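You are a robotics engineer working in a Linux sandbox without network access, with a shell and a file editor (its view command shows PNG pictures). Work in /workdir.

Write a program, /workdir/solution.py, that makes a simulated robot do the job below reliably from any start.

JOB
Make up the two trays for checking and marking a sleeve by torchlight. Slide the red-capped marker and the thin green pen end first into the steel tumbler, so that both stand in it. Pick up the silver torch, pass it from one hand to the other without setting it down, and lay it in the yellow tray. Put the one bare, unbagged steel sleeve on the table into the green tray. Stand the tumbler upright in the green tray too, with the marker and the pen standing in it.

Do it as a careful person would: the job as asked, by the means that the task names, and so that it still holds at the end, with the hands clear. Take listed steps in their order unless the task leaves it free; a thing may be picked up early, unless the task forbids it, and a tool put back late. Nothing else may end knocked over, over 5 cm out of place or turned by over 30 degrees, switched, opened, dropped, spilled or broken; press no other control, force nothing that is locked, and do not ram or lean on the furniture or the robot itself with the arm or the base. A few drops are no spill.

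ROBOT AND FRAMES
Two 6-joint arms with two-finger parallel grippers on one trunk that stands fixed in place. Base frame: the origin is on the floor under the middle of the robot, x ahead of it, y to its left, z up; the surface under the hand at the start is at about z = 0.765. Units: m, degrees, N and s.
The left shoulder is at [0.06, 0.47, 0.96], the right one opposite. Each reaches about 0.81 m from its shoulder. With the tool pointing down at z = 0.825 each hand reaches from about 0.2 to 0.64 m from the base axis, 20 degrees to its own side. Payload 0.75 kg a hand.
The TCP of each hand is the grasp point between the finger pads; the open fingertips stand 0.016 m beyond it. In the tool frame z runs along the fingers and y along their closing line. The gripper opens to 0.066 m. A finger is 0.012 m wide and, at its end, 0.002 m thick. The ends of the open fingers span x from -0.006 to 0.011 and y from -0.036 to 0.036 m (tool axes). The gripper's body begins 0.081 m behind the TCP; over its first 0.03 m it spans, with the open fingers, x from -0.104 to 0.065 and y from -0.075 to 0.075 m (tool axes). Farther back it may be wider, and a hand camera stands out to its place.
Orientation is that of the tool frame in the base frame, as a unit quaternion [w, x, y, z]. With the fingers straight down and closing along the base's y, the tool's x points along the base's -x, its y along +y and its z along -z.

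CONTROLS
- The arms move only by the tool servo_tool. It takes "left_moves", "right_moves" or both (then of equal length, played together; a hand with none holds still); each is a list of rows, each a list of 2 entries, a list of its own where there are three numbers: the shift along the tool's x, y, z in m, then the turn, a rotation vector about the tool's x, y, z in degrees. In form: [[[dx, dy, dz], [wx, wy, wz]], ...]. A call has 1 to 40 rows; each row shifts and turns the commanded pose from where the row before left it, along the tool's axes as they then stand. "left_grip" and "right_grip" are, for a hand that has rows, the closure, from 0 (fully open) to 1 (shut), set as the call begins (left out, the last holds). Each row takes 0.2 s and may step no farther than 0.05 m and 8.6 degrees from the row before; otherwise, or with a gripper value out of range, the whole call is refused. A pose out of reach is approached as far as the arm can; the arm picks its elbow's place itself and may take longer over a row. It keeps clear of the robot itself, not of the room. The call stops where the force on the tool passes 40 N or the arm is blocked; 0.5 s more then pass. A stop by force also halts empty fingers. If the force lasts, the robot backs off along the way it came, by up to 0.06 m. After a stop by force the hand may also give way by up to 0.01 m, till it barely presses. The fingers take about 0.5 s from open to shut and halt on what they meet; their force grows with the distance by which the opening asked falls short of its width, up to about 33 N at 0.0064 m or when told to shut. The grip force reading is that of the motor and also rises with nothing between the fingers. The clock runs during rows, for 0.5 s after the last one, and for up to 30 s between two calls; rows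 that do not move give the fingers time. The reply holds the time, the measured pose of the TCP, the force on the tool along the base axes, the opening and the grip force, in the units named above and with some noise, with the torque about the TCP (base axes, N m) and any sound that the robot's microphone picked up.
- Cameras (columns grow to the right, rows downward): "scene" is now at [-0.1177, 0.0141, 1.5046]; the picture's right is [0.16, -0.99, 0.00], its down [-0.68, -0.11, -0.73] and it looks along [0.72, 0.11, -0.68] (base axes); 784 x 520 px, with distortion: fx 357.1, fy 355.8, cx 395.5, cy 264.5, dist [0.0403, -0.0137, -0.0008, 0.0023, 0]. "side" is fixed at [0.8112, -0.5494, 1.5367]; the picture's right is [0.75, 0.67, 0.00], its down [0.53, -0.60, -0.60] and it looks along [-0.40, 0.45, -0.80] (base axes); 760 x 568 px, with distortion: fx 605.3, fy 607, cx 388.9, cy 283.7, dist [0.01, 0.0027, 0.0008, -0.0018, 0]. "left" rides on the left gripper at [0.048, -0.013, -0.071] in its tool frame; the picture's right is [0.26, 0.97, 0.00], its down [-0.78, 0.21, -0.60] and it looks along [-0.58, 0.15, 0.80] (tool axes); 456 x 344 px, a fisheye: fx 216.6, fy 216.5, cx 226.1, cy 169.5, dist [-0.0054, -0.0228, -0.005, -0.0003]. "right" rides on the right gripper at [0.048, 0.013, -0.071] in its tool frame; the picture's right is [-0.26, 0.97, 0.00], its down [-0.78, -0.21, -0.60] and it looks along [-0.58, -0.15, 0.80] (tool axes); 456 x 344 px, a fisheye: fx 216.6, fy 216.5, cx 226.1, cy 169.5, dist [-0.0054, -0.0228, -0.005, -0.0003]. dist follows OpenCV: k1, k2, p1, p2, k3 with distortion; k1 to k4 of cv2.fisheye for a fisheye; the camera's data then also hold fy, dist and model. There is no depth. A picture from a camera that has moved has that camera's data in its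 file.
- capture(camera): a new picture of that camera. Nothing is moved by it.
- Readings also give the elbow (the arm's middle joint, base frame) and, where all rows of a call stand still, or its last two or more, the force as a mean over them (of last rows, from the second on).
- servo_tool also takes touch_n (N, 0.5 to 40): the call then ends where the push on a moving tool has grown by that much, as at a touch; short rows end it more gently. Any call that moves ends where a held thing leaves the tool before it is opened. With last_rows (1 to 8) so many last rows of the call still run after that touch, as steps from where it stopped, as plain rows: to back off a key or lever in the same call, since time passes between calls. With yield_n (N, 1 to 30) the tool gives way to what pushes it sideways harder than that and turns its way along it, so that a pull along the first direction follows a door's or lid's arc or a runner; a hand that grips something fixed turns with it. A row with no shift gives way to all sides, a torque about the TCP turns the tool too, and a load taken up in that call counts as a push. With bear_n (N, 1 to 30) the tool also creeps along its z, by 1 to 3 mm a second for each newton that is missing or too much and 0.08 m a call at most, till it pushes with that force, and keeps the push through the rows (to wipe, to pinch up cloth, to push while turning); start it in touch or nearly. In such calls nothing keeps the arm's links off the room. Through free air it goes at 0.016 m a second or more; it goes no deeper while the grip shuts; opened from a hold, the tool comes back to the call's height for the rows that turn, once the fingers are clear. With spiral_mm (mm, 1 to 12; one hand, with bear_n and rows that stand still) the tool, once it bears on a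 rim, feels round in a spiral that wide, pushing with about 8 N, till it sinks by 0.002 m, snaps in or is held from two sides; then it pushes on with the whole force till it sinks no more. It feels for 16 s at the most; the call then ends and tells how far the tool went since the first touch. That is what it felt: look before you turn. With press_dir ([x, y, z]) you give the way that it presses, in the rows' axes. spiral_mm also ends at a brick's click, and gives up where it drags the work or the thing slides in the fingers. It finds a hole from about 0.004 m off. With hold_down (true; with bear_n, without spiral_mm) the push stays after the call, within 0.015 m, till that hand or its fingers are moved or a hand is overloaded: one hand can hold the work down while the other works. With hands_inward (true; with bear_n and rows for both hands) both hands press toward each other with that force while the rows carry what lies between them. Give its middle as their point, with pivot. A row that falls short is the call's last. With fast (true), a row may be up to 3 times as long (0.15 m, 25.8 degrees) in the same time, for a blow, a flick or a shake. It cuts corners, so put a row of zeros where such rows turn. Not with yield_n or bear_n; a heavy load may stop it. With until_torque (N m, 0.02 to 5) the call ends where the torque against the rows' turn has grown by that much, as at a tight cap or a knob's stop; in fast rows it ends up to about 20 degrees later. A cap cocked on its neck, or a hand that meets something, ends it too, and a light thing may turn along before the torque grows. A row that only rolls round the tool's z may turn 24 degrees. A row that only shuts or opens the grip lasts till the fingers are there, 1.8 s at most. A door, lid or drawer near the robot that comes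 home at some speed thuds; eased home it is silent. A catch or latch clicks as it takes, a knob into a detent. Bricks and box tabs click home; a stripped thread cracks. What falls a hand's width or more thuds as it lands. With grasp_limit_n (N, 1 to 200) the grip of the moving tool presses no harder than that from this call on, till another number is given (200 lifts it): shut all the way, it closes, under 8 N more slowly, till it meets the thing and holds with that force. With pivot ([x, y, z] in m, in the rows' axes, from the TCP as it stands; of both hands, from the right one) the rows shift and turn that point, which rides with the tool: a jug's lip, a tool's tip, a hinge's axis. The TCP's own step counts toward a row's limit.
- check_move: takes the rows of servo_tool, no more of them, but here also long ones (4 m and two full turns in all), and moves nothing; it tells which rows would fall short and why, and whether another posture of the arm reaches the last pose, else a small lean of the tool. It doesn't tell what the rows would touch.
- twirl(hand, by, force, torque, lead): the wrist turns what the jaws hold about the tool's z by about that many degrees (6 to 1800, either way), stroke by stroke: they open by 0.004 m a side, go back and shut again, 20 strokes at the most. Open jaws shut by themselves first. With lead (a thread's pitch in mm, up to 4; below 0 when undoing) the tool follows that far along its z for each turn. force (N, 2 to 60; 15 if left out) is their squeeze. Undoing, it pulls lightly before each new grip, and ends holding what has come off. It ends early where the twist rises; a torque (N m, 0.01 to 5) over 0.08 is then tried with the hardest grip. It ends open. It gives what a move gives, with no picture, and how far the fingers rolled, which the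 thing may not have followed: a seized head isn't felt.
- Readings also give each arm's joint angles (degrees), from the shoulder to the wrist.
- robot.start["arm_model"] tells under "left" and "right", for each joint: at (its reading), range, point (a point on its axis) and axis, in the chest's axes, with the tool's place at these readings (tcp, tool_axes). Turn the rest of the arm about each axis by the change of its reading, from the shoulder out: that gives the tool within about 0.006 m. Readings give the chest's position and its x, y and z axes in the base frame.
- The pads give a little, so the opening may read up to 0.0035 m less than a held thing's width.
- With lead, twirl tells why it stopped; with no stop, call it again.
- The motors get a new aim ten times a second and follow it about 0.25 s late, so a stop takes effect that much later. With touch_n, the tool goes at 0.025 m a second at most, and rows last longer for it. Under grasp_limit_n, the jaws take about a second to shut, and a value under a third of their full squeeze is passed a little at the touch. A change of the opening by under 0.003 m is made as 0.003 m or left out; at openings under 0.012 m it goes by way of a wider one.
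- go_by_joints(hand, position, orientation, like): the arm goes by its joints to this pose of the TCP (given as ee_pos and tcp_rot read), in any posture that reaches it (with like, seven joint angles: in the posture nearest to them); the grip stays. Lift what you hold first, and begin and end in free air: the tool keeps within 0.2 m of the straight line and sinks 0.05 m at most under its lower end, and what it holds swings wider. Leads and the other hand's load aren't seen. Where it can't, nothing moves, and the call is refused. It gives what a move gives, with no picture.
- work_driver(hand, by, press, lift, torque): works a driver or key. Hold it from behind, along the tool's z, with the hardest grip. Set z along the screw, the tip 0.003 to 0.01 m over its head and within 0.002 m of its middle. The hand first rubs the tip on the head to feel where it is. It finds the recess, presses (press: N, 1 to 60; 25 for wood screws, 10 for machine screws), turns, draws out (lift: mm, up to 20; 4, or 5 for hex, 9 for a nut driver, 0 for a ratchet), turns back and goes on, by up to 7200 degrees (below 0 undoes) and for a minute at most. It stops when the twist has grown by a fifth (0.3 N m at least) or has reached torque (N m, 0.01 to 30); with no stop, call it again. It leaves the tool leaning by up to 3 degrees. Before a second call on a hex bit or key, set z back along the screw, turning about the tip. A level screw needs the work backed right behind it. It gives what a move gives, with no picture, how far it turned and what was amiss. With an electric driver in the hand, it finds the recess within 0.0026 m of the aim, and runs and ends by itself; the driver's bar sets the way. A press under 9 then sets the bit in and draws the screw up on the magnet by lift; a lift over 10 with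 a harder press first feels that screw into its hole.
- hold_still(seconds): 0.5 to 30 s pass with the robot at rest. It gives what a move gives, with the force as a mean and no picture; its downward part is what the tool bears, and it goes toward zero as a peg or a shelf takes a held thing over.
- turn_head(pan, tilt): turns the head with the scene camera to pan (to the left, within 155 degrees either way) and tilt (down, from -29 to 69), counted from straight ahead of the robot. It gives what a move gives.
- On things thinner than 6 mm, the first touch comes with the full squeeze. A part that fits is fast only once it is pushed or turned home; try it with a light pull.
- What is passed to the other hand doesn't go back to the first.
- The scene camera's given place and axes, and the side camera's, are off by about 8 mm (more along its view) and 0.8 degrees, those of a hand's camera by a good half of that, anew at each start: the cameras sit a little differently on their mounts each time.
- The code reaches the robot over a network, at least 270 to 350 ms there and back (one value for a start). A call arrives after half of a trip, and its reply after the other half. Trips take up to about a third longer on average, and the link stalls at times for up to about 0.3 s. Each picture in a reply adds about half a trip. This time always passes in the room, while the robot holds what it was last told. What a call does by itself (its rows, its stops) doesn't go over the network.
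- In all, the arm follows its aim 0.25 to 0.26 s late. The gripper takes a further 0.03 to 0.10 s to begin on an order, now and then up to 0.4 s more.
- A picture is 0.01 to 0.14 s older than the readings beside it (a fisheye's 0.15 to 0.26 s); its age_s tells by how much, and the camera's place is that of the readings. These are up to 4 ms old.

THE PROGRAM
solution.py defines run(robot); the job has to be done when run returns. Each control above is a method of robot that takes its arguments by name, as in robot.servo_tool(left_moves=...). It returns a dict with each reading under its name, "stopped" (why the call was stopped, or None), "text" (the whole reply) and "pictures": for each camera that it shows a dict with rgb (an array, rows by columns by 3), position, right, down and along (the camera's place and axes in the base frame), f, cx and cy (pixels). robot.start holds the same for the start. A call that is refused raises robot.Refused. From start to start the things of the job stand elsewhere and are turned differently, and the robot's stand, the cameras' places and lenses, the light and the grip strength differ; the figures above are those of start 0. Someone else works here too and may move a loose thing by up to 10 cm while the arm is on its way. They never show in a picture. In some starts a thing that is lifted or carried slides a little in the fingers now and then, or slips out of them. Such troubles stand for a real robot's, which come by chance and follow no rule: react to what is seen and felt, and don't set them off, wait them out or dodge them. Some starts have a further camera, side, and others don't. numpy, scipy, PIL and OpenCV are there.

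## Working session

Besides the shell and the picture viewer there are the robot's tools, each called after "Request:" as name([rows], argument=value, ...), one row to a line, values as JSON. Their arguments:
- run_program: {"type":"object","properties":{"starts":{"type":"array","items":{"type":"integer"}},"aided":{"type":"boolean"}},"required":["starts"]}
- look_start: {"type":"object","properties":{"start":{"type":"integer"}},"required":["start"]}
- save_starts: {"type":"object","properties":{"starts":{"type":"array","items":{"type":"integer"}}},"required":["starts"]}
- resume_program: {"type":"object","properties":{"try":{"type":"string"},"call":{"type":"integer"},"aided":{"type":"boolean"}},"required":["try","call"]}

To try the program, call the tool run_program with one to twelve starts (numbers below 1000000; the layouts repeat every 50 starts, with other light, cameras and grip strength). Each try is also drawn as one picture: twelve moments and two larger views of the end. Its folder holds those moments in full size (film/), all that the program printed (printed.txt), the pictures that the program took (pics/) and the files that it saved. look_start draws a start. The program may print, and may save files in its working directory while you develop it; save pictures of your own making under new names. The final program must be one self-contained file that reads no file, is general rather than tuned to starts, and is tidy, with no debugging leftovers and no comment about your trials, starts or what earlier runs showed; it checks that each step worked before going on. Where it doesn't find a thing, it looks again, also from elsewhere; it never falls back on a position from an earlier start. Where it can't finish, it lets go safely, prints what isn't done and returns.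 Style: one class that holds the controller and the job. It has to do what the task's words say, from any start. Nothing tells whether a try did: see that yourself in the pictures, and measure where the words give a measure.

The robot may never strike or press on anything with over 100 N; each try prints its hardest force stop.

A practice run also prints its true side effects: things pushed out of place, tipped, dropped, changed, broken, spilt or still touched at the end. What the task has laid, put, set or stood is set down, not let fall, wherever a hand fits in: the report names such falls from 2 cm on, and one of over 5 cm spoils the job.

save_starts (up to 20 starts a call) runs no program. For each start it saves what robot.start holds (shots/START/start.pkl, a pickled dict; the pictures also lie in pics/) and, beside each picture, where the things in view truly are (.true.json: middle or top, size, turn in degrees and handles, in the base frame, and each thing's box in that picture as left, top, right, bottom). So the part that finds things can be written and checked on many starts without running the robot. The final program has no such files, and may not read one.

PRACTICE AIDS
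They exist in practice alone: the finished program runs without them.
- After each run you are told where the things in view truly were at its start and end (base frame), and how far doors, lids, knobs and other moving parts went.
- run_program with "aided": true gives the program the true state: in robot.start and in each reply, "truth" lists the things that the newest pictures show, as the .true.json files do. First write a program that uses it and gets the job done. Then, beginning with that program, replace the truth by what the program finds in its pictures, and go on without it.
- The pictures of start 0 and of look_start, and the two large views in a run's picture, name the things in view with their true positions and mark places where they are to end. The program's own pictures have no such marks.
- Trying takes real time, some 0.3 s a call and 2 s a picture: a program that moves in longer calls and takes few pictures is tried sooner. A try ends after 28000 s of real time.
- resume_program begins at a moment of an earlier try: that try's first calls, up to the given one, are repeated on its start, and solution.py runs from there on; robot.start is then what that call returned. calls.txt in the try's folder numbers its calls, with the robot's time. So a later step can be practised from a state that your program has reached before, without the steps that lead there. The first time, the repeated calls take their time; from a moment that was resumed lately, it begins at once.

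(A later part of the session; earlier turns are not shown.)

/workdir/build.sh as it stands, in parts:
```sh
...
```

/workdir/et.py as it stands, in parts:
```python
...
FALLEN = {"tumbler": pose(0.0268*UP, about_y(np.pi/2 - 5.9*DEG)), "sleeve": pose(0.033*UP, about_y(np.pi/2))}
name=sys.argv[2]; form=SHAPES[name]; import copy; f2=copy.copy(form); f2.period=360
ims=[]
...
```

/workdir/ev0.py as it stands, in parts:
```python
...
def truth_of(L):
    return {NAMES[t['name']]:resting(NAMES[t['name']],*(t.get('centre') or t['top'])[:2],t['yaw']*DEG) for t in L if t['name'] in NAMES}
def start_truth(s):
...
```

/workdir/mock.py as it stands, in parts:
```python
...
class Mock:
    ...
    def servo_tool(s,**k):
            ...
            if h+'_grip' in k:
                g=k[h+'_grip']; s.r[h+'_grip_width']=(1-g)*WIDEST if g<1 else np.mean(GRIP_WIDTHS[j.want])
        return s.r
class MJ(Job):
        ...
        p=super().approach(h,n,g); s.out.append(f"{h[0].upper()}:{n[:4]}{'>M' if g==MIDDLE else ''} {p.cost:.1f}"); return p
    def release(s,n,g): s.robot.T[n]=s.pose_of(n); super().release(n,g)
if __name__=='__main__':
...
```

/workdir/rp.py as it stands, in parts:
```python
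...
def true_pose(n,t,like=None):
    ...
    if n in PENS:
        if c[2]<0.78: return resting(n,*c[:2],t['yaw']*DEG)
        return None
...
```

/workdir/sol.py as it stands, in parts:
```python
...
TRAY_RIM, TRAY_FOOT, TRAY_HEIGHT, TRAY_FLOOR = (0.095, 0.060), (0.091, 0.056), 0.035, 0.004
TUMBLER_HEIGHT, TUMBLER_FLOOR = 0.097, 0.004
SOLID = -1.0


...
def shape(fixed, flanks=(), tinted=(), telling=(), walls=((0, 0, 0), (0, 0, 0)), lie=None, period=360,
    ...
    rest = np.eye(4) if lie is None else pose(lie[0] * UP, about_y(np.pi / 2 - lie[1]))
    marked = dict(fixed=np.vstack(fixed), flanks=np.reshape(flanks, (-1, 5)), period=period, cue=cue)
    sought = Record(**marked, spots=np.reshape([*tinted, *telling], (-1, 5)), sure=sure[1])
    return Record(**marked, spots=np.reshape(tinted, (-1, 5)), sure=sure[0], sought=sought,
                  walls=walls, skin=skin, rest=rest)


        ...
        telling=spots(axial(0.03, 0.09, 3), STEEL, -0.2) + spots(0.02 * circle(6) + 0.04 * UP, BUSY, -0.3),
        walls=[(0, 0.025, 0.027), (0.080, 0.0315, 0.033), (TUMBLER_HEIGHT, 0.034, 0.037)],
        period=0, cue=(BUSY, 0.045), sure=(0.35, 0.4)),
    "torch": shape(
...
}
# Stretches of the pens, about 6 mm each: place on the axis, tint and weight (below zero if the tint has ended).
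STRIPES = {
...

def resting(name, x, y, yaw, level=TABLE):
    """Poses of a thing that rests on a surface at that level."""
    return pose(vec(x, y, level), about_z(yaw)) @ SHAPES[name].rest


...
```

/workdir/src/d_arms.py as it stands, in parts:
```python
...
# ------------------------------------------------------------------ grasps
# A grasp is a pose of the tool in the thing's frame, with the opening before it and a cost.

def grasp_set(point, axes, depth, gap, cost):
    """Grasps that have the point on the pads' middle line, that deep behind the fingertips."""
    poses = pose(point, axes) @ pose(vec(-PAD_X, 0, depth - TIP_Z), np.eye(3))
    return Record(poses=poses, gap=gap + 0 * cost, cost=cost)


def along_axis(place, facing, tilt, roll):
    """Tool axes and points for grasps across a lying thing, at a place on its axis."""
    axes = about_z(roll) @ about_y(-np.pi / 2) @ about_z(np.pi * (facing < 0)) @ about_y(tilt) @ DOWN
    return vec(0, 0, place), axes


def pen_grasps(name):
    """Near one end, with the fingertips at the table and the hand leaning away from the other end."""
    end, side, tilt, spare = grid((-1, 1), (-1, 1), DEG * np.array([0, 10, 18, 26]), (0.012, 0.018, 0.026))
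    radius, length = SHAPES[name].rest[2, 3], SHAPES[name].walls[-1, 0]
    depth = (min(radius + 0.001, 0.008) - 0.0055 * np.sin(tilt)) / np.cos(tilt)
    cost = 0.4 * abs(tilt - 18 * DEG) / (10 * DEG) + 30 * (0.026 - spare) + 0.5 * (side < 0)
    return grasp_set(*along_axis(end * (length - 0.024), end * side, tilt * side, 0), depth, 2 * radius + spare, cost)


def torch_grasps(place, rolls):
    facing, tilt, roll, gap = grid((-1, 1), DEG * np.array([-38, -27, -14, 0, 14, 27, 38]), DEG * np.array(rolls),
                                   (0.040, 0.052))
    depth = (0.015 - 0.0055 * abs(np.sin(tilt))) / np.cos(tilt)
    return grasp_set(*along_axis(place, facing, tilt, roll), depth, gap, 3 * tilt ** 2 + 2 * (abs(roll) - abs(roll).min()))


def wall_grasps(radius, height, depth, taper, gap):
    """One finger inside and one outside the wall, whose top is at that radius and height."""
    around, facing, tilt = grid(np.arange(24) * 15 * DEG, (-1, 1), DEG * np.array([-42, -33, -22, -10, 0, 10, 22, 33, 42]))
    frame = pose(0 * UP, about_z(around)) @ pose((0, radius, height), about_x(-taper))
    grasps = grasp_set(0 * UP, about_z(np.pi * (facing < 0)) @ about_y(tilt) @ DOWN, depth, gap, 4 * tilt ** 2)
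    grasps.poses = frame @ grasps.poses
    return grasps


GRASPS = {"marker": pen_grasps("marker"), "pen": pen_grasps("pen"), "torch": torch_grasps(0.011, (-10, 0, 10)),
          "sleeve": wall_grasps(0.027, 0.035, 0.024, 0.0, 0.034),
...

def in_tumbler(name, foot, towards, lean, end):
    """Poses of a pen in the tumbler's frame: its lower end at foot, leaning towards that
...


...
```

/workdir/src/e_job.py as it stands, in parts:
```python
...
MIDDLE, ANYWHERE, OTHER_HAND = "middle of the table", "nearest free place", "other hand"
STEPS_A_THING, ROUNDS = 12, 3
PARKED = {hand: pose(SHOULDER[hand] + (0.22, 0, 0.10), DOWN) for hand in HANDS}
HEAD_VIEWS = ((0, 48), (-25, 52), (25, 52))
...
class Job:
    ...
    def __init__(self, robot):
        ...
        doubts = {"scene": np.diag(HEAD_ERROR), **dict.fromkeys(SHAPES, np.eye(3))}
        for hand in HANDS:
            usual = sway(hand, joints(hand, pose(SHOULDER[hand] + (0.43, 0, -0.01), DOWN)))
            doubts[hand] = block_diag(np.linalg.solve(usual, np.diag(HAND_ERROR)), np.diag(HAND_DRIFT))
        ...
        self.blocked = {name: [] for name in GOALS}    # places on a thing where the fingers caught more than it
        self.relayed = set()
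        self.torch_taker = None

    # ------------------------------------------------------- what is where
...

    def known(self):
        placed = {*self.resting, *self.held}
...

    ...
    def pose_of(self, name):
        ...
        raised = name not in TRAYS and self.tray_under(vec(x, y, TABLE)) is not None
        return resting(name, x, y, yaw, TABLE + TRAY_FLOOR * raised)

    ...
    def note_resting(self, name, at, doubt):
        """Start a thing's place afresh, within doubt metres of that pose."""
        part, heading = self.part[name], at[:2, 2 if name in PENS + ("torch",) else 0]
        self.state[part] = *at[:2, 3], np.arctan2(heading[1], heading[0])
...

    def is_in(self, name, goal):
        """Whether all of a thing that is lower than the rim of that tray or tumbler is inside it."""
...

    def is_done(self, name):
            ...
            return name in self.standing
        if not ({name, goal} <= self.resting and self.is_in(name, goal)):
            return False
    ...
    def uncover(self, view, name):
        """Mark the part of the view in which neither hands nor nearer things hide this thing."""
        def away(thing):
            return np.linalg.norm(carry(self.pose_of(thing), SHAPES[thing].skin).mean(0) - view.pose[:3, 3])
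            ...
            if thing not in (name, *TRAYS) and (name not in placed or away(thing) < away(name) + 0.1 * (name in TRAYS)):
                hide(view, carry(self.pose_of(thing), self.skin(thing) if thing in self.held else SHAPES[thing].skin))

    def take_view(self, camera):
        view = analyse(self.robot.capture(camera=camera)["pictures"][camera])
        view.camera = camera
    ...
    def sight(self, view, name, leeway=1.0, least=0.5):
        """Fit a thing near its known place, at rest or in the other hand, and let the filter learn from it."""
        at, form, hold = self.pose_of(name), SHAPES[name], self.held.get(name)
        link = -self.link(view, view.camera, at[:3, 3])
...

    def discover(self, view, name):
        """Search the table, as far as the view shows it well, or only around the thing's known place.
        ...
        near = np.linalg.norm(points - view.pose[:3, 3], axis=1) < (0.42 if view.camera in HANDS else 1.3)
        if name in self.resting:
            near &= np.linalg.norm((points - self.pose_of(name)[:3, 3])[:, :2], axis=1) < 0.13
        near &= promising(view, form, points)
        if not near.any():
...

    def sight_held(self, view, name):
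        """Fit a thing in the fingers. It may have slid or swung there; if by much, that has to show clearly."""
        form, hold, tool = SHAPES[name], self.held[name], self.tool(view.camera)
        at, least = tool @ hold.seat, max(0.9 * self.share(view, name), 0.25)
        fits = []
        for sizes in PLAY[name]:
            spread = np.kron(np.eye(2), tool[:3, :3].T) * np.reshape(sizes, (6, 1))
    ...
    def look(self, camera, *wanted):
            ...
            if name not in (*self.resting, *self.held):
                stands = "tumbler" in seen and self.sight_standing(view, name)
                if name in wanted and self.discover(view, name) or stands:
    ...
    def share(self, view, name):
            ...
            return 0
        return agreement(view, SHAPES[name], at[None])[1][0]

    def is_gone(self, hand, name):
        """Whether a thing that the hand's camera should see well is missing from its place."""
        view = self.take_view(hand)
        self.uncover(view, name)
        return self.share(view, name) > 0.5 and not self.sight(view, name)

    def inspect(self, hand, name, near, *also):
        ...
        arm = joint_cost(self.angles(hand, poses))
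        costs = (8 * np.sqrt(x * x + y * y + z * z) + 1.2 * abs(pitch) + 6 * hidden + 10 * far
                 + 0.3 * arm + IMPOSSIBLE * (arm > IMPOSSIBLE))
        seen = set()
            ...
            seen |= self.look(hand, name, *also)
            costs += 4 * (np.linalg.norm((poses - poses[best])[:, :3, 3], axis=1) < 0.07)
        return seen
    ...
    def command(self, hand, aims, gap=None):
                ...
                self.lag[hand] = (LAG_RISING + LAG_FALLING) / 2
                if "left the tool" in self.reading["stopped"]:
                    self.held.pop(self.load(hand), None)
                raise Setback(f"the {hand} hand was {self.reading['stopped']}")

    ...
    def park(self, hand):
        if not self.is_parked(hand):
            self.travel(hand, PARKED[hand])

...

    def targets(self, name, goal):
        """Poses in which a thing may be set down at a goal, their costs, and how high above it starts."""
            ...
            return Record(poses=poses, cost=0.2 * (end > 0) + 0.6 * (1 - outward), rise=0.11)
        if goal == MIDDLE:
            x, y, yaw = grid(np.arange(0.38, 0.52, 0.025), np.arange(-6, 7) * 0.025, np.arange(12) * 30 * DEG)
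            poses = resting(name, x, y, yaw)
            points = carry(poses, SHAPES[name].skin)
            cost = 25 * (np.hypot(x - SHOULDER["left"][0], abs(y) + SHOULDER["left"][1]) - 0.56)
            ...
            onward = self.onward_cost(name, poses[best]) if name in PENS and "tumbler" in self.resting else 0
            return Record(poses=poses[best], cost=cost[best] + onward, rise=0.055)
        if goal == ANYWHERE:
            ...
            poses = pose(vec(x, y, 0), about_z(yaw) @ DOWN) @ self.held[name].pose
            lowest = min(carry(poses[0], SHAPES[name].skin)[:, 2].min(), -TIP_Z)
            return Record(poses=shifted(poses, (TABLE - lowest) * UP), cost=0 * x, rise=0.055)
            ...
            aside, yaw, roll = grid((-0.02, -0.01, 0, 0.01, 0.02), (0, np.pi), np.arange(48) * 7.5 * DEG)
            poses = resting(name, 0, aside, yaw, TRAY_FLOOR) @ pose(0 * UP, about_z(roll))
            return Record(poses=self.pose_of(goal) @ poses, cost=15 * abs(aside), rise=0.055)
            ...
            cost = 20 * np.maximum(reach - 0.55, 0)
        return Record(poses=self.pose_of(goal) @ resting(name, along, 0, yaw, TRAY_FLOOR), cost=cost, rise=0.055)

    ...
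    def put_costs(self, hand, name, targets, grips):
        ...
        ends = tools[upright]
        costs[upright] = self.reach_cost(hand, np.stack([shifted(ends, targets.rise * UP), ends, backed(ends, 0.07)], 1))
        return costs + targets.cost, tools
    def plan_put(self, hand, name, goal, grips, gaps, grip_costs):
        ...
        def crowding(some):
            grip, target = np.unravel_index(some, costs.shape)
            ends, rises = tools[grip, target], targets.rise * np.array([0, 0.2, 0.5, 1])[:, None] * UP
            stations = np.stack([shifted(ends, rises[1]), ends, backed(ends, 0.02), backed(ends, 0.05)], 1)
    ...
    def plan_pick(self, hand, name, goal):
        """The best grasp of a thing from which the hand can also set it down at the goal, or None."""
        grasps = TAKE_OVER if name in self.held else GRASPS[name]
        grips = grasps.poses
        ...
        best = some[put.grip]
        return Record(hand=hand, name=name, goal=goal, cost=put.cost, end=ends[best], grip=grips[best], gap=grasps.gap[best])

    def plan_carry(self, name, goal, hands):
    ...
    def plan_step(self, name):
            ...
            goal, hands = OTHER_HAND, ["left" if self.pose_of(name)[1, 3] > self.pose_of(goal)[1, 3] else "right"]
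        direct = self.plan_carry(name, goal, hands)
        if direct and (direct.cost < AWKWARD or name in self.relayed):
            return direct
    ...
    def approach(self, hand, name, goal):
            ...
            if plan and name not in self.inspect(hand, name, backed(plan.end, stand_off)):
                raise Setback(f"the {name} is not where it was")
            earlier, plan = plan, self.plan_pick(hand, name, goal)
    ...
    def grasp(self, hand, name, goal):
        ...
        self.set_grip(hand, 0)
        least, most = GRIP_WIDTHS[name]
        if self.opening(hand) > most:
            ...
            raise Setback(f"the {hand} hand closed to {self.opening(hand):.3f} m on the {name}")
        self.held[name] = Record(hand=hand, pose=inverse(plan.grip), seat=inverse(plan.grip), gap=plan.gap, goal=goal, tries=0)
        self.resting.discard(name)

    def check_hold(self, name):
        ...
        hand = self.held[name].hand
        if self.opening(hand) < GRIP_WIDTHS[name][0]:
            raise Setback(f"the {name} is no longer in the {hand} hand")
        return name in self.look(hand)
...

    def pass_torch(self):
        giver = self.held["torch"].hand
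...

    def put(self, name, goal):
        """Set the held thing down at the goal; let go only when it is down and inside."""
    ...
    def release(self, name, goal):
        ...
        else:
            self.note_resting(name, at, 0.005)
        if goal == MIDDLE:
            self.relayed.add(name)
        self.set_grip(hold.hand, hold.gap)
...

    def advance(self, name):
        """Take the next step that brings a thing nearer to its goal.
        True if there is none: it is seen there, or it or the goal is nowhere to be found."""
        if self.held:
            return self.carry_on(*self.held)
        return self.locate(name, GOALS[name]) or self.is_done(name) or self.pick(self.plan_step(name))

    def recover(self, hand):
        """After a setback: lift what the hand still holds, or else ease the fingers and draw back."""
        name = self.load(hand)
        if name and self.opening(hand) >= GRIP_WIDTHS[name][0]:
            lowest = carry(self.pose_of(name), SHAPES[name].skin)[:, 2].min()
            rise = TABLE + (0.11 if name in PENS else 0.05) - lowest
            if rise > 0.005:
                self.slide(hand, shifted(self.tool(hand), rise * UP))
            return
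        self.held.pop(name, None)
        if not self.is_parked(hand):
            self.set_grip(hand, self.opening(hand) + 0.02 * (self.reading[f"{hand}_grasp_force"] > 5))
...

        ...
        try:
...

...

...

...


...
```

```bash
cd /workdir && sed -i 's/f2=copy.copy(form)/f2=copy.copy(form.sought)/' et.py && python3 et.py 012_start54,012_start58,012_start59,012_start62 tumbler > m1.txt; grep -v "tilt [0-9] " m1.txt | cut -c10- | awk '{$NF="";print}' | sed 's/  */ /g; s/\. / /g' | paste - - | head -50; echo; grep "tilt [0-9] " m1.txt | awk '{printf "%s ", $3; for(i=1;i<=NF;i++) if($i=="up"||$i=="ly") printf "%s ", $(i+1); printf "| "}'; echo; python3 et.py 012_start57 sleeve | head
```

```text
54 182 scene tilt 84 up 0.32 [ 96 -58 17.] ly 0.55 [0 4 0.] 	54 184 left tilt 84 up 0.20 [ 80 -19 16.] ly 0.61 [ 74 -35 -0.] 
54 200 left tilt 84 up 0.20 [78 28 17.] ly 0.52 [ 73 -27 -0.] 	54 248 left tilt 84 up 0.21 [55 54 17.] ly 0.36 [58 55 -0.] 
54 276 left tilt 84 up 0.18 [67 35 17.] ly 0.55 [-4 3 -0.] 	54 284 left tilt 84 up 0.21 [86 26 16.] ly 0.70 [ 145 -112 -0.] 
54 298 left tilt 84 up 0.20 [48 -0 16.] ly 0.35 [52 -0 -0.] 	54 300 left tilt 84 up 0.20 [57 2 16.] ly 0.46 [ 58 -12 -0.] 
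54 324 left tilt 84 up 0.25 [-62 64 16.] ly 0.58 [-2 3 -0.] 	54 326 left tilt 84 up 0.27 [41 26 17.] ly 0.43 [59 15 -0.] 
54 328 left tilt 84 up 0.13 [57 42 16.] ly 0.42 [59 31 -0.] 	54 338 scene tilt 84 up 0.50 [127 -45 18.] ly 0.55 [-2 5 0.] 
54 341 left tilt 84 up 0.22 [68 75 16.] ly 0.49 [-19 -27 -0.] 	54 351 left tilt 84 up 0.27 [-61 66 16.] ly 0.66 [-1 2 -0.] 
54 353 left tilt 84 up 0.28 [41 27 16.] ly 0.42 [61 10 -0.] 	54 355 left tilt 84 up 0.12 [58 52 16.] ly 0.40 [60 36 -0.] 
54 359 left tilt 84 up 0.43 [-107 6 17.] ly 0.63 [-121 -2 -0.] 	54 382 left tilt 84 up 0.23 [ 95 -55 17.] ly 0.36 [53 40 -0.] 
54 384 left tilt 84 up 0.14 [66 66 16.] ly 0.30 [77 21 -0.] 	54 395 left tilt 84 up 0.39 [-103 -9 17.] ly 0.69 [-0 6 0.] 
54 479 left tilt 84 up 0.23 [72 29 16.] ly 0.50 [67 47 -0.] 	54 483 left tilt 84 up 0.13 [79 82 16.] ly - 
54 499 left tilt 84 up 0.39 [ 2 -1 17.] ly 0.69 [-4 7 0.] 	54 686 left tilt 84 up 0.27 [15 1 16.] ly 0.59 [72 40 -0.] 
58 210 scene tilt 84 up 0.27 [-99 73 16.] ly 0.54 [-54 56 -0.] 	58 213 left tilt 84 up 0.30 [-63 92 16.] ly 0.39 [-14 68 -0.] 
58 215 left tilt 84 up 0.23 [-60 93 16.] ly 0.33 [-52 61 -0.] 	58 217 left tilt 84 up 0.29 [-13 -27 16.] ly 0.45 [ 42 -129 -0.] 
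58 219 left tilt 84 up 0.33 [-27 81 16.] ly 0.35 [34 67 -0.] 	58 225 left tilt 84 up 0.23 [ 66 -94 17.] ly 0.30 [-8 -8 -0.] 
58 241 left tilt 84 up 0.28 [-66 93 16.] ly 0.44 [-2 -7 0.] 	58 257 left tilt 84 up 0.31 [ 85 -17 17.] ly 0.30 [-3 -9 -0.] 
58 375 left tilt 84 up - ly - 	59 49 scene tilt 59 up 0.25 [-45 -22 1.] ly 0.51 [ 29 -136 -15.] 
59 51 left tilt 59 up 0.24 [-43 -72 2.] ly 0.77 [-148 -34 -15.] 	59 82 left tilt 59 up 0.07 [-3 66 2.] ly - 
59 84 left tilt 59 up - ly - 	59 91 left tilt 59 up - ly - 
59 93 right tilt 59 up 0.37 [ 80 -89 2.] ly 0.65 [ 32 64 -15.] 	59 103 right tilt 59 up - ly 0.23 [ 12 -116 -15.] 
59 116 left tilt 59 up 0.24 [61 73 2.] ly 0.63 [-138 -95 -15.] 	59 118 left tilt 59 up 0.38 [ 116 -117 2.] ly 0.44 [-132 -93 -15.] 
59 127 left tilt 59 up 0.26 [-28 -81 1.] ly 0.39 [ 36 -117 -15.] 	59 404 scene tilt 62 up 0.28 [-10 91 4.] ly 0.50 [ 20 4 -13.] 
62 124 scene tilt 84 up 0.28 [94 54 16.] ly 0.34 [24 87 -0.] 	62 126 right tilt 84 up - ly 0.33 [ 101 -162 -0.] 
62 128 right tilt 84 up - ly 0.43 [ 57 -181 -0.] 	62 578 right tilt 84 up - ly - 

scene 0.67 0.64 | right 0.83 0.41 | scene 0.60 0.53 | right 0.59 - | scene 0.53 0.53 | left 0.57 0.49 | left 0.57 0.75 | left 0.57 0.47 | left 0.57 0.52 | scene 0.69 0.65 | right 0.67 0.42 | scene 0.64 0.58 | right 0.60 0.43 | scene 0.65 0.57 | scene 0.73 0.66 | right 0.67 - | scene 0.62 0.63 | right 0.60 0.40 | scene 0.66 0.52 | right 0.74 0.72 | scene 0.66 0.53 | right 0.66 0.52 | scene 0.69 0.53 | left 0.55 0.35 | left 0.58 0.43 | 
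012_start57 107 scene tilt 0 up 0.62 [ 5. -0. -0.] ly 0.47 [-12.   1.  16.] 2.2s
012_start57 109 left tilt 0 up 0.52 [ 2. -0.  0.] ly 0.35 [-12.  17.  16.] 2.3s
012_start57 111 left tilt 0 up 0.44 [ 2. -0.  0.] ly 0.28 [-13.  15.  16.] 2.4s
012_start57 121 scene tilt 90 up 0.29 [ 55.  -5. -18.] ly 0.15 [58. 44. -1.] 2.0s
```

```bash
cd /workdir && cat > et2.py <<'EOF'
from rp import *
import copy
FALLEN = {"tumbler": pose(0.0268*UP, about_y(np.pi/2 - 5.9*DEG)), "sleeve": pose(0.033*UP, about_y(np.pi/2))}
name='tumbler'; form=SHAPES[name]; f2=copy.copy(form); f2.period=360
F=[]
for a in sys.argv[1:]:
    s,n=a.split(':'); r=[r for r in recs(f'runs/012_start{s}') if r['n']==int(n)][0]; c=np.array(r['truth'][name]['centre'])
    j=job_at(r); v=j.take_view(r['camera']); v.pose=r['pose']; j.resting.add(name); j.state[j.part[name][:2]]=c[:2]; j.uncover(v,name)
    x,y=grid(np.arange(-.1,.1,.008)+c[0],np.arange(-.1,.1,.008)+c[1]); p,yaw=grid(np.arange(len(x)),np.arange(30)*12*DEG)
    ly=[f for f in search(v,f2,pose(vec(x[p],y[p],TABLE),about_z(yaw))@FALLEN[name],.008) if f.share>.55]
    im=draw(v,{name:ly[0].pose},2 if r['camera']!='scene' else 4); m=cv2.resize(v.free,im.shape[1::-1],interpolation=cv2.INTER_NEAREST)==0; im[m,0]=im[m,0]//2+60
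    if r['camera']=='scene': im=crop(v,im,pose(c,np.eye(3)),4,(912,688))
    cv2.imwrite(f'v/t{len(F)}.png',im); F.append(f'v/t{len(F)}.png'); print(a,[round(f.score,2) for f in ly])
import subprocess; subprocess.run(['python3','mont.py','v/a.png','3','0.6',*F])
EOF
python3 et2.py 54:184 54:284 59:51 54:57 62:124 58:210
```

```text
54:184 [np.float64(0.5)]
54:284 [np.float64(0.69), np.float64(0.61), np.float64(0.61), np.float64(0.51), np.float64(0.5), np.float64(0.49)]
59:51 [np.float64(0.77), np.float64(0.77), np.float64(0.66), np.float64(0.64), np.float64(0.59)]
54:57 [np.float64(0.75), np.float64(0.72), np.float64(0.49), np.float64(0.42), np.float64(0.41)]
62:124 [np.float64(0.47), np.float64(0.38), np.float64(0.37), np.float64(0.35), np.float64(0.28), np.float64(0.18)]
58:210 [np.float64(0.69), np.float64(0.64), np.float64(0.64), np.float64(0.63), np.float64(0.62), np.float64(0.37)]
```

View /workdir/v/a.png

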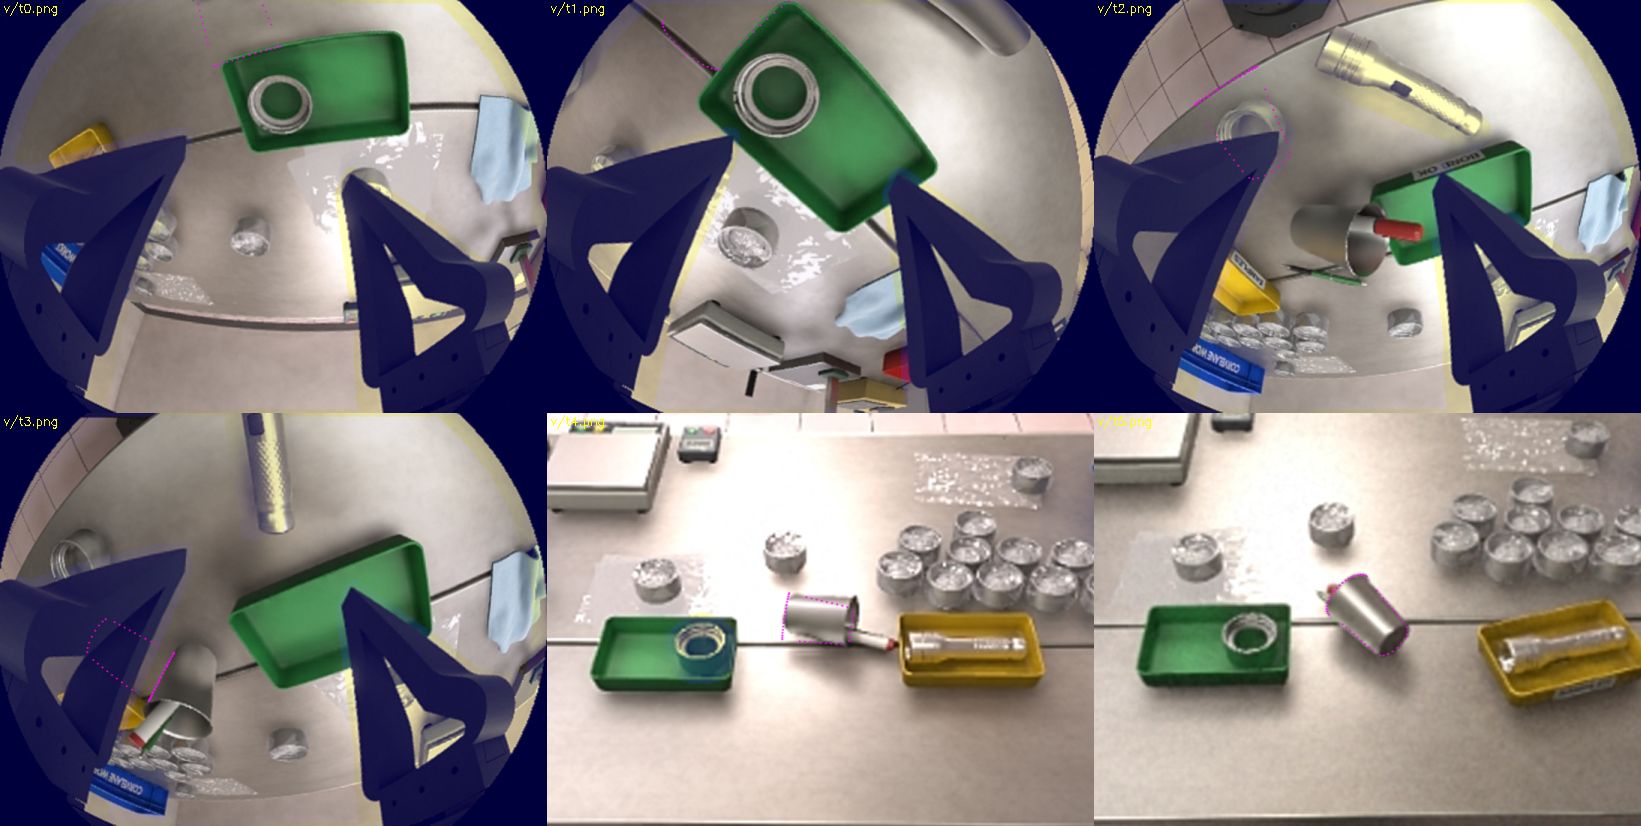

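```bash
cd /workdir && cat > p2.py <<'EOF'
from ed import *
# ---- shapes
sub('B','''TUMBLER_HEIGHT, TUMBLER_FLOOR = 0.097, 0.004
''','''TUMBLER_HEIGHT, TUMBLER_FLOOR = 0.097, 0.004
TUMBLER_WALLS = [(0, 0.025, 0.027), (0.080, 0.0315, 0.033), (TUMBLER_HEIGHT, 0.034, 0.037)]
''')
sub('B','''        walls=[(0, 0.025, 0.027), (0.080, 0.0315, 0.033), (TUMBLER_HEIGHT, 0.034, 0.037)],
        period=0,''','''        walls=TUMBLER_WALLS, period=0,''')
sub('B','''# Stretches of the pens''','''TIPPED_TUMBLER = shape(
    [ring(TUMBLER_HEIGHT, 0.037, 32, "rim"), ring(0.001, 0.026, 24, "rim", -1, slope=0.11)],
    flank((0.004, 0.027), (0.080, 0.033), 18), telling=spots(axial(0.01, 0.06, 3), STEEL, -0.3),
    walls=TUMBLER_WALLS, lie=(0.0268, 5.9 * DEG), cue=(BUSY, 0.04), sure=(0.35, 0.42))
# Stretches of the pens''')
sub('B','''def resting(name, x, y, yaw, level=TABLE):
    """Poses of a thing that rests on a surface at that level."""
    return pose(vec(x, y, level), about_z(yaw)) @ SHAPES[name].rest''','''def resting(form, x, y, yaw, level=TABLE):
    """Poses of a shape that rests on a surface at that level."""
    return pose(vec(x, y, level), about_z(yaw)) @ form.rest''')
sub('B','''    marked = dict(fixed=np.vstack(fixed), flanks=np.reshape(flanks, (-1, 5)), period=period, cue=cue)''','''    marked = dict(fixed=np.vstack(fixed), flanks=np.reshape(flanks, (-1, 5)), rest=rest, period=period, cue=cue)''')
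sub('B','''sure=sure[0], sought=sought,
                  walls=walls, skin=skin, rest=rest)''','''sure=sure[0], sought=sought, walls=walls, skin=skin)''')
# ---- grasps
cut('D','# A grasp is a pose','def in_tumbler(','''# A grasp is a pose of the tool in the thing's frame, with the opening before it and a cost.

# Standard deviations of a held thing's twist in the tool's axes: as it settles, and after a slip.
ROD_PLAY = [(0.005, 0.001, 0.003, 0.015, 0.08, 0.015), (0.015, 0.001, 0.009, 0.015, 0.24, 0.015)]
WALL_PLAY = [(0.004, 0.001, 0.004, 0.04, 0.05, 0.04), (0.008, 0.002, 0.008, 0.25, 0.2, 0.25)]


def grasp_set(point, axes, depth, gap, cost, widths, play=ROD_PLAY):
    """Grasps that have the point on the pads' middle line, that deep behind the fingertips.
    widths: the least and the most that the fingers read when they hold the thing and nothing else."""
    poses = pose(point, axes) @ pose(vec(-PAD_X, 0, depth - TIP_Z), np.eye(3))
    return Record(poses=poses, gap=gap + 0 * cost, cost=cost, widths=widths, play=play)


def along_axis(place, facing, tilt, roll):
    """Tool axes and points for grasps across a lying thing, at a place on its axis."""
    axes = about_z(roll) @ about_y(-np.pi / 2) @ about_z(np.pi * (facing < 0)) @ about_y(tilt) @ DOWN
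    return vec(0, 0, place), axes


def pen_grasps(name, upper_end, widths):
    """Near one end, best the one that is to stand up, with the fingertips at the table
    and the hand leaning away from the other end."""
    end, tilt, spare = grid((-1, 1), DEG * np.array([0, 10, 18, 26]), (0.012, 0.018, 0.026))
    radius, length = SHAPES[name].rest[2, 3], SHAPES[name].walls[-1, 0]
    depth = (min(radius + 0.001, 0.008) - 0.0055 * np.sin(tilt)) / np.cos(tilt)
    cost = 0.4 * abs(tilt - 18 * DEG) / (10 * DEG) + 30 * (0.026 - spare) + 0.4 * (end != upper_end)
    return grasp_set(*along_axis(end * (length - 0.024), end, tilt, 0), depth, 2 * radius + spare, cost, widths)


def torch_grasps(place, rolls):
    facing, tilt, roll, gap = grid((-1, 1), DEG * np.array([-38, -27, -14, 0, 14, 27, 38]), DEG * np.array(rolls),
                                   (0.040, 0.052))
    depth = (0.015 - 0.0055 * abs(np.sin(tilt))) / np.cos(tilt)
    cost = 3 * tilt ** 2 + 2 * (abs(roll) - abs(roll).min())
    return grasp_set(*along_axis(place, facing, tilt, roll), depth, gap, cost, (0.022, 0.034))


def wall_grasps(radius, height, depth, taper, gap, widths):
    """One finger inside and one outside the wall, whose top is at that radius and height."""
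    around, facing, tilt = grid(np.arange(24) * 15 * DEG, (-1, 1), DEG * np.array([-42, -33, -22, -10, 0, 10, 22, 33, 42]))
    frame = pose(0 * UP, about_z(around)) @ pose((0, radius, height), about_x(-taper))
    axes = about_z(np.pi * (facing < 0)) @ about_y(tilt) @ DOWN
    grasps = grasp_set(0 * UP, axes, depth, gap, 4 * tilt ** 2, widths, WALL_PLAY)
    grasps.poses = frame @ grasps.poses
    return grasps


def righting_grasps():
    """Across the narrow part of a tipped tumbler, with the hand leaning towards its mouth."""
    facing, tilt, roll = grid((-1, 1), DEG * np.array([20, 30, 40]), DEG * np.array([-15, 0, 15]))
    return grasp_set(*along_axis(0.028, facing, facing * tilt, roll), 0.012, WIDEST, abs(roll), (0.048, 0.063))


GRASPS = {"marker": pen_grasps("marker", 1, (0.011, 0.024)), "pen": pen_grasps("pen", -1, (0.003, 0.016)),
          "torch": torch_grasps(0.011, (-10, 0, 10)),
          "sleeve": wall_grasps(0.027, 0.035, 0.024, 0.0, 0.034, (0.002, 0.022)),
          "tumbler": wall_grasps(0.0345, TUMBLER_HEIGHT, 0.030, 6 * DEG, 0.026, (0.0012, 0.010))}
TAKE_OVER, RIGHTING = torch_grasps(-0.026, (-130, -112, 112, 130)), righting_grasps()


''')
# ---- job
sub('J','''        self.relayed = set()
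        self.torch_taker = None
''','''        self.missed = {name: [] for name in SHAPES}    # places where a close look did not find a thing
        self.relayed, self.checked = set(), set()      # things set down half way; things seen at their goal
        self.tipped, self.torch_taker = False, None
''')
sub('J','''    def known(self):''','''    def is_tipped(self, name):
        return name == "tumbler" and self.tipped

    def form(self, name):
        return TIPPED_TUMBLER if self.is_tipped(name) else SHAPES[name]

    def known(self):''')
sub('J','return resting(name, x, y, yaw, TABLE + TRAY_FLOOR * raised)','return resting(self.form(name), x, y, yaw, TABLE + TRAY_FLOOR * raised)')
sub('J','''at[:2, 2 if name in PENS + ("torch",) else 0]''','''at[:2, 2 if self.form(name).period == 360 else 0]''')
sub('J','''if not ({name, goal} <= self.resting and self.is_in(name, goal)):''','''if self.is_tipped(name) or not ({name, goal} <= self.resting and self.is_in(name, goal)):''')
sub('J','''        """Mark the part of the view in which neither hands nor nearer things hide this thing."""''','''        """Mark the part of the view in which neither hands nor nearer things hide this thing.
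        For the green pen, the green tray is left out too."""''')
sub('J','''self.skin(thing) if thing in self.held else SHAPES[thing].skin))
''','''self.skin(thing) if thing in self.held else SHAPES[thing].skin))
        if name == "pen" and name not in self.held and "green tray" in placed:
            hide(view, carry(self.pose_of("green tray"), SHAPES["green tray"].skin))
''')
sub('J','at, form, hold = self.pose_of(name), SHAPES[name], self.held.get(name)','at, form, hold = self.pose_of(name), self.form(name), self.held.get(name)')
cut('J','    def discover(','    def sight_held(','''    def best_fit(self, view, name, form):
        """The best sure fit of a shape on the table, as far as the view shows it well, or only around the
        thing's known place; or None. Sleeves beyond STORE_X are stock."""
        step = 0.008 + 0.004 * (name in TRAYS)
        x, y = grid(np.arange(WORK_X[0], STORE_X if name == "sleeve" else WORK_X[1], step), np.arange(*WORK_Y, step))
        points = vec(x, y, TABLE + 0.012)
        near = np.linalg.norm(points - view.pose[:3, 3], axis=1) < (0.42 if view.camera in HANDS else 1.3)
        if name in self.resting:
            near &= np.linalg.norm((points - self.pose_of(name)[:3, 3])[:, :2], axis=1) < 0.13
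        near &= promising(view, form, points)
        yaws = np.arange(0, form.period, 12) * DEG if form.period else self.state[self.part[name][2:]]
        place, yaw = grid(np.flatnonzero(near), yaws)
        fits = search(view, form, resting(form, x[place], y[place], yaw), step) if near.any() else []
        for found, missed in itertools.product(fits, self.missed[name]):
            found.score -= 0.08 * (np.linalg.norm(found.pose[:3, 3] - missed) < 0.035)
        fits = [found for found in fits if found.share > 0.55 and found.score > form.sure]
        return max(fits, key=lambda found: found.score, default=None)

    def discover(self, view, name):
        """Search the view for a thing. The tumbler counts as tipped only if that fits clearly better."""
        self.uncover(view, name)
        found = self.best_fit(view, name, SHAPES[name] if name == "tumbler" and self.standing else SHAPES[name].sought)
        if name == "tumbler" and (found is None or found.score < 0.55):
            lying = self.best_fit(view, name, TIPPED_TUMBLER.sought) if self.torch_taker or self.standing or self.tipped else None
            if lying and (found is None or lying.score > found.score + 0.12):
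                found, self.standing = lying, {}
        if found is None:
            return False
        if name == "tumbler":
            self.tipped = found.pose[2, 2] < 0.5
        self.standing.pop(name, None)
        self.note_resting(name, found.pose, 0.02)
        return self.sight(view, name, 0.1)

''')
sub('J','form, hold, tool = SHAPES[name], self.held[name], self.tool(view.camera)','form, hold, tool = self.form(name), self.held[name], self.tool(view.camera)')
sub('J','for sizes in PLAY[name]:','for sizes in hold.grasps.play:')
sub('J','stands = "tumbler" in seen and self.sight_standing(view, name)','stands = "tumbler" in seen and not self.tipped and self.sight_standing(view, name)')
sub('J','return agreement(view, SHAPES[name], at[None])[1][0]','return agreement(view, self.form(name), at[None])[1][0]')
sub('J','''        """Whether a thing that the hand's camera should see well is missing from its place."""''','''        """Whether a thing of which the hand's camera should see a fair part is missing from its place."""''')
sub('J','return self.share(view, name) > 0.5 and not self.sight(view, name)','return self.share(view, name) > 0.25 and not self.sight(view, name, least=0.25)')
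sub('J','''        costs = (8 * np.sqrt(x * x + y * y + z * z) + 1.2 * abs(pitch) + 6 * hidden + 10 * far
''','''        costs = (8 * np.sqrt(x * x + y * y + z * z) + 1.2 * abs(pitch) + 6 * hidden + 10 * far + HEFT.get(load, 0) * z
''')
sub('J','[:, :3, 3], axis=1) < 0.07)','[:, :3, 3], axis=1) < 0.09)')
sub('J','STEPS_A_THING, ROUNDS = 12, 3\n','STEPS_A_THING = 20\nHEFT = {"sleeve": 15, "tumbler": 15, "torch": 8}    # the cost of carrying these a metre higher than need be\n')
sub('J','''                if "left the tool" in self.reading["stopped"]:
                    self.held.pop(self.load(hand), None)
''','''                if "left the tool" in self.reading["stopped"]:
                    self.note_dropped(hand)
''')
sub('J','''    def is_in(self''','''    def note_dropped(self, hand):
        """What the hand held has slipped out: it is expected under where it was."""
        name = self.load(hand)
        if name:
            self.note_resting(name, self.pose_of(name), 0.005)
            del self.held[name]
            self.stir()

    def is_in(self''')
cut('J','''    def targets(self''','''        if goal == MIDDLE:
''','''    def targets_in_tumbler(self, name):
        """Poses in which a pen may be let go in the tumbler. It goes in where there is most room;
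        the first leans outwards enough to sink against the rim, and so leaves room for the second."""
        tumbler = self.pose_of("tumbler")
        entries = np.vstack([0 * UP, *(radius * circle(16) for radius in (0.007, 0.014, 0.020))])
        ways = 0.4 * entries + 0.15 * UP
        paths = carry(tumbler, 0.75 * entries[:, None] + np.linspace(0.33, 1, 12)[:, None] * ways[:, None])
        rooms = [distance(thing, self.pose_of(thing), paths).min(1) for thing in ("tumbler", *self.standing)]
        best = np.min(rooms, 0).argmax()
        leans = (4, 9, 14) if self.standing else (9, 12, 16)
        towards, lean, end = grid(np.arange(24) * 15 * DEG, DEG * np.array(leans), (-1, 1))
        foot, rise = 0.75 * entries[best], tumbler[:3, :3] @ ways[best]
        cost = 0.5 * (1 - np.cos(towards + self.state[self.part["tumbler"][2]]))
        if not self.standing:
            foot = vec(np.cos(towards), np.sin(towards), 0) * (0.019 - 0.093 * np.tan(lean))[:, None]
            rise, cost = 0.115 * UP, cost + 10 * (lean - lean.min())
        return Record(poses=tumbler @ in_tumbler(name, foot, towards, lean, end), cost=cost, rise=rise)

    def targets(self, name, goal):
        """Poses in which a thing may be set down at a goal, their costs, and the way up from them."""
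        form, rise = SHAPES[name], 0.055 * UP
        if goal == "tumbler":
            return self.targets_in_tumbler(name)
''')
sub('J','poses = resting(name, x, y, yaw)','poses = resting(form, x, y, yaw)')
sub('J','points = carry(poses, SHAPES[name].skin)','points = carry(poses, form.skin)')
sub('J','carry(poses[0], SHAPES[name].skin)','carry(poses[0], form.skin)')
sub('J','rise=0.055)','rise=rise)',0)
sub('J','resting(name, 0, aside','resting(form, 0, aside')
sub('J','resting(name, along, 0','resting(form, along, 0')
sub('J','shifted(ends, targets.rise * UP), ends','shifted(ends, targets.rise), ends')
sub('J','targets.rise * np.array([0, 0.2, 0.5, 1])[:, None] * UP','np.outer((0, 0.2, 0.5, 1), targets.rise)')
sub('J','grasps = TAKE_OVER if name in self.held else GRASPS[name]','grasps = TAKE_OVER if name in self.held else RIGHTING if self.is_tipped(name) else GRASPS[name]')
sub('J','''        return Record(hand=hand, name=name, goal=goal, cost=put.cost, end=ends[best], grip=grips[best], gap=grasps.gap[best])''','''        return Record(hand=hand, name=name, goal=goal, cost=put.cost, end=ends[best], grip=grips[best],
                      gap=grasps.gap[best], grasps=grasps)''')
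sub('J','''        direct = self.plan_carry(name, goal, hands)
''','''        direct = None if self.is_tipped(name) else self.plan_carry(name, goal, hands)
''')
sub('J','''                raise Setback(f"the {name} is not where it was")''','''                if name in self.resting:
                    self.missed[name].append(self.pose_of(name)[:3, 3])
                raise Setback(f"the {name} is not where it was")''')
sub('J','least, most = GRIP_WIDTHS[name]','least, most = plan.grasps.widths')
sub('J','''        self.held[name] = Record(hand=hand, pose=inverse(plan.grip), seat=inverse(plan.grip), gap=plan.gap, goal=goal, tries=0)
        self.resting.discard(name)
''','''        seat = inverse(plan.grip)
        self.held[name] = Record(hand=hand, grasps=plan.grasps, seat=seat, pose=seat, gap=plan.gap, goal=goal, tries=0)
        self.resting.discard(name)
        self.checked.discard(name)

    def feels_load(self, hand):
        name = self.load(hand)
        return name and self.opening(hand) >= self.held[name].grasps.widths[0] and self.reading[f"{hand}_grasp_force"] > 5
''')
cut('J','''        if self.opening(hand) < GRIP_WIDTHS[name][0]:
            raise Setback(f"the {name} is no''','    def pass_torch','''        if not self.feels_load(hand):
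            raise Setback(f"the {name} is no longer in the {hand} hand")
        self.look(hand)

    def lift(self, hand, height):
        """Raise the hand; a load makes the soft arm fall short at first."""
        goal = shifted(self.tool(hand), height * UP)
        for _ in range(3):
            if (goal - self.tool(hand))[2, 3] > 0.012:
                self.slide(hand, goal)

    def pick(self, plan):
        self.grasp(plan.hand, plan.name, plan.goal)
        self.lift(plan.hand, 0.05)
        self.check_hold(plan.name)

''')
cut('J','    def put(self','    def release(','''    def way_down(self, name, goal):
        """Poses of the tool from above the goal to where it lets go of its load. The torch only just fits
        its tray: one end goes in first and up to the wall, then the other is lowered."""
        hold = self.held[name]
        plan = self.plan_put(hold.hand, name, goal, inverse(hold.pose)[None], np.array([hold.gap]), np.zeros(1))
        if plan is None:
            raise Setback(f"the {hold.hand} hand finds no way to set the {name} down")
        if goal != "yellow tray":
            return shifted(plan.end, np.array([plan.rise, plan.rise - 0.012 * unit(plan.rise), 0 * UP]))
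        torch, ways = plan.end @ hold.pose, []
        for along in np.outer((-1, 1), unit(torch[:3, 2] * (1, 1, 0))):
            low_end = pose(torch[:3, 3] + 0.08 * along, np.eye(3))
            tilted = low_end @ pose(0 * UP, turn(14 * DEG * np.cross(UP, along))) @ inverse(low_end) @ plan.end
            shifts = np.outer((-0.012, -0.012, 0.013, 0.008), along) + np.outer((0.055, 0.013, 0.011, 0), UP)
            ways.append(shifted(np.stack([tilted, tilted, tilted, plan.end]), shifts))
        return min(ways, key=lambda way: self.reach_cost(hold.hand, way)
                   + pinch_cost(self.hand_room(hold.hand, way, hold.gap, [name]).min(), 0.012))

    def hover(self, name, goal):
        """Bring the held thing over a tray or the tumbler, looking on the way and once more from there.
        Gives the way down."""
        hand = self.held[name].hand
        way = self.way_down(name, goal)
        for looks_left in (2, 1, 0):
            expected = self.pose_of(goal)
            seen = self.inspect(hand, goal, way[0], name)
            if goal not in seen or self.is_tipped(goal) or not (name in seen or self.feels_load(hand)):
                raise Setback(f"the {hand} hand does not see the {name} and the {goal} as it expects")
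            way, found = self.way_down(name, goal), self.pose_of(goal)
            if np.linalg.norm((found - expected)[:3, 3]) < 0.03 or not looks_left:
                self.travel(hand, way[0])
                if not self.is_gone(hand, goal):
                    break
        return self.pose_of(goal) @ inverse(found) @ way

    def put(self, name, goal):
        """Set the held thing down at the goal; let go only when it is down and inside."""
        hand = self.held[name].hand
        if goal in SHAPES:
            way = self.hover(name, goal)
        else:
            way = self.way_down(name, goal)
            self.travel(hand, way[0])
        for station in way[1:-1]:
            self.slide(hand, station, 0.012)
        if self.press(hand, way[-1], -UP, 0.003 * (name not in PENS), 0.012) > 0.015:
            raise Setback(f"the {name} met something on its way down")
        if not self.feels_load(hand) or goal in SHAPES and not self.is_in(name, goal):
            raise Setback(f"the {name} has not come down where it should")
        self.release(name, goal)

''')
sub('J','''        else:
            self.note_resting(name, at, 0.005)
''','''        else:
            self.tipped = at[2, 2] < 0.5 if name == "tumbler" else self.tipped
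            self.note_resting(name, at, 0.005)
''')
cut('J','    def advance(','''        if not self.is_parked(hand):
            self.set_grip''','''    def advance(self, name):
        """Take the next step that brings a thing nearer to its goal, or see that it is there.
        Gives how many steps that counts for: a search in vain is not worth repeating often."""
        if self.held:
            self.carry_on(*self.held)
        elif self.tipped and "tumbler" in (name, GOALS[name]):
            if not self.locate("tumbler") and self.tipped:
                self.pick(self.plan_step("tumbler"))
        elif self.locate(name, GOALS[name]):
            return STEPS_A_THING // 3
        elif self.is_done(name):
            self.checked.add(name)
        else:
            self.pick(self.plan_step(name))
        return 1

    def recover(self, hand):
        """After a setback: lift what the hand still holds, or else ease the fingers and draw back."""
        name = self.load(hand)
        if self.feels_load(hand):
            lowest = carry(self.pose_of(name), SHAPES[name].skin)[:, 2].min()
            self.lift(hand, TABLE + (0.15 if name in PENS else 0.05) - lowest)
            return
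        self.note_dropped(hand)
''')
cut('J','    def deliver(','''        for hand in HANDS:
            self.attempt(self.park, hand)''','''    def undone(self):
        return [name for name in GOALS if name not in self.checked or not self.is_done(name)]

    def work(self, steps):
        """Always work at the first thing that is not seen done and has steps left; end with empty hands."""
        while names := [name for name in self.undone() if steps[name] > 0]:
            steps[names[0]] -= self.attempt(self.advance, names[0]) or 2
        for _ in range(STEPS_A_THING):
            if self.held:
                self.attempt(self.carry_on, *self.held)

    def run(self):
        for hand in HANDS:
            self.calibrate(hand)
        for hand in HANDS:
            self.attempt(self.draw_in, hand)
        self.attempt(self.locate, *SHAPES)
        steps = dict.fromkeys(GOALS, STEPS_A_THING)
        self.work(steps)
        self.checked -= self.attempt(self.locate, *SHAPES) or set()
        self.work(steps)
        undone = self.undone()
''')
# ---- dev
cut('Z','    def deliver(','def run(robot)','''    def advance(s,name):
        if name!=getattr(s,'now',0): s.log('=====',name); s.now=name
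        return super().advance(name)
''')
sub('Z',"'evidence','blocked')","'evidence','blocked','missed','tipped','checked','relayed')")
sub('Z','if form is SHAPES[n] or form is SHAPES[n].sought]',"if form is SHAPES[n] or form is SHAPES[n].sought or n=='tumbler' and (form is TIPPED_TUMBLER or form is TIPPED_TUMBLER.sought)]")
sub('Z',"P=marks(v,SHAPES[n],at)[0]","P=marks(v,s.form(n),at)[0]; txt+=' TIPPED'*s.is_tipped(n)")
sub('ev0.py',"resting(NAMES[t['name']],","resting(SHAPES[NAMES[t['name']]],")
sub('rp.py',"resting(n,","resting(SHAPES[n],",0)
sub('mock.py',"np.mean(GRIP_WIDTHS[j.want])","np.mean((RIGHTING if j.is_tipped(j.want) else GRASPS[j.want]).widths); s.r[h+'_grasp_force']=25*(g>=1)")
EOF
python3 p2.py && ./build.sh && python3 mock.py "range(3)"
```

```text
0 R:mark 1.7 | R:pen 2.3 | L:torc 0.1 | R:torc 3.2 | L:slee 4.3 | R:tumb>M 7.8 | L:tumb 0.6 |  {'q': (7, 2, 'tumbler'), 'room': (4, 'tumbler', 'l', 'park<look_round', '0/18', False)} n105 l39 T303 cpu4
1 R:mark 6.2 | R:pen 1.8 | L:torc 0.2 | R:torc 2.6 | L:slee 1.0 | L:tumb 2.4 |  {'q': (11, 1, 'marker'), 'room': (17, 'tumbler', 'l', 'park<look_round', '0/15', False)} n91 l35 T242 cpu3
2 R:mark>M 4.1 | L:mark 1.4 | L:pen 2.7 | L:torc 0.1 | R:torc 3.1 | L:slee 1.9 | L:tumb 5.8 |  {'q': (10, 1, 'marker'), 'room': (4, 'tumbler', 'l', 'grasp<grasp', '3/4', False)} n107 l39 T291 cpu4
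```

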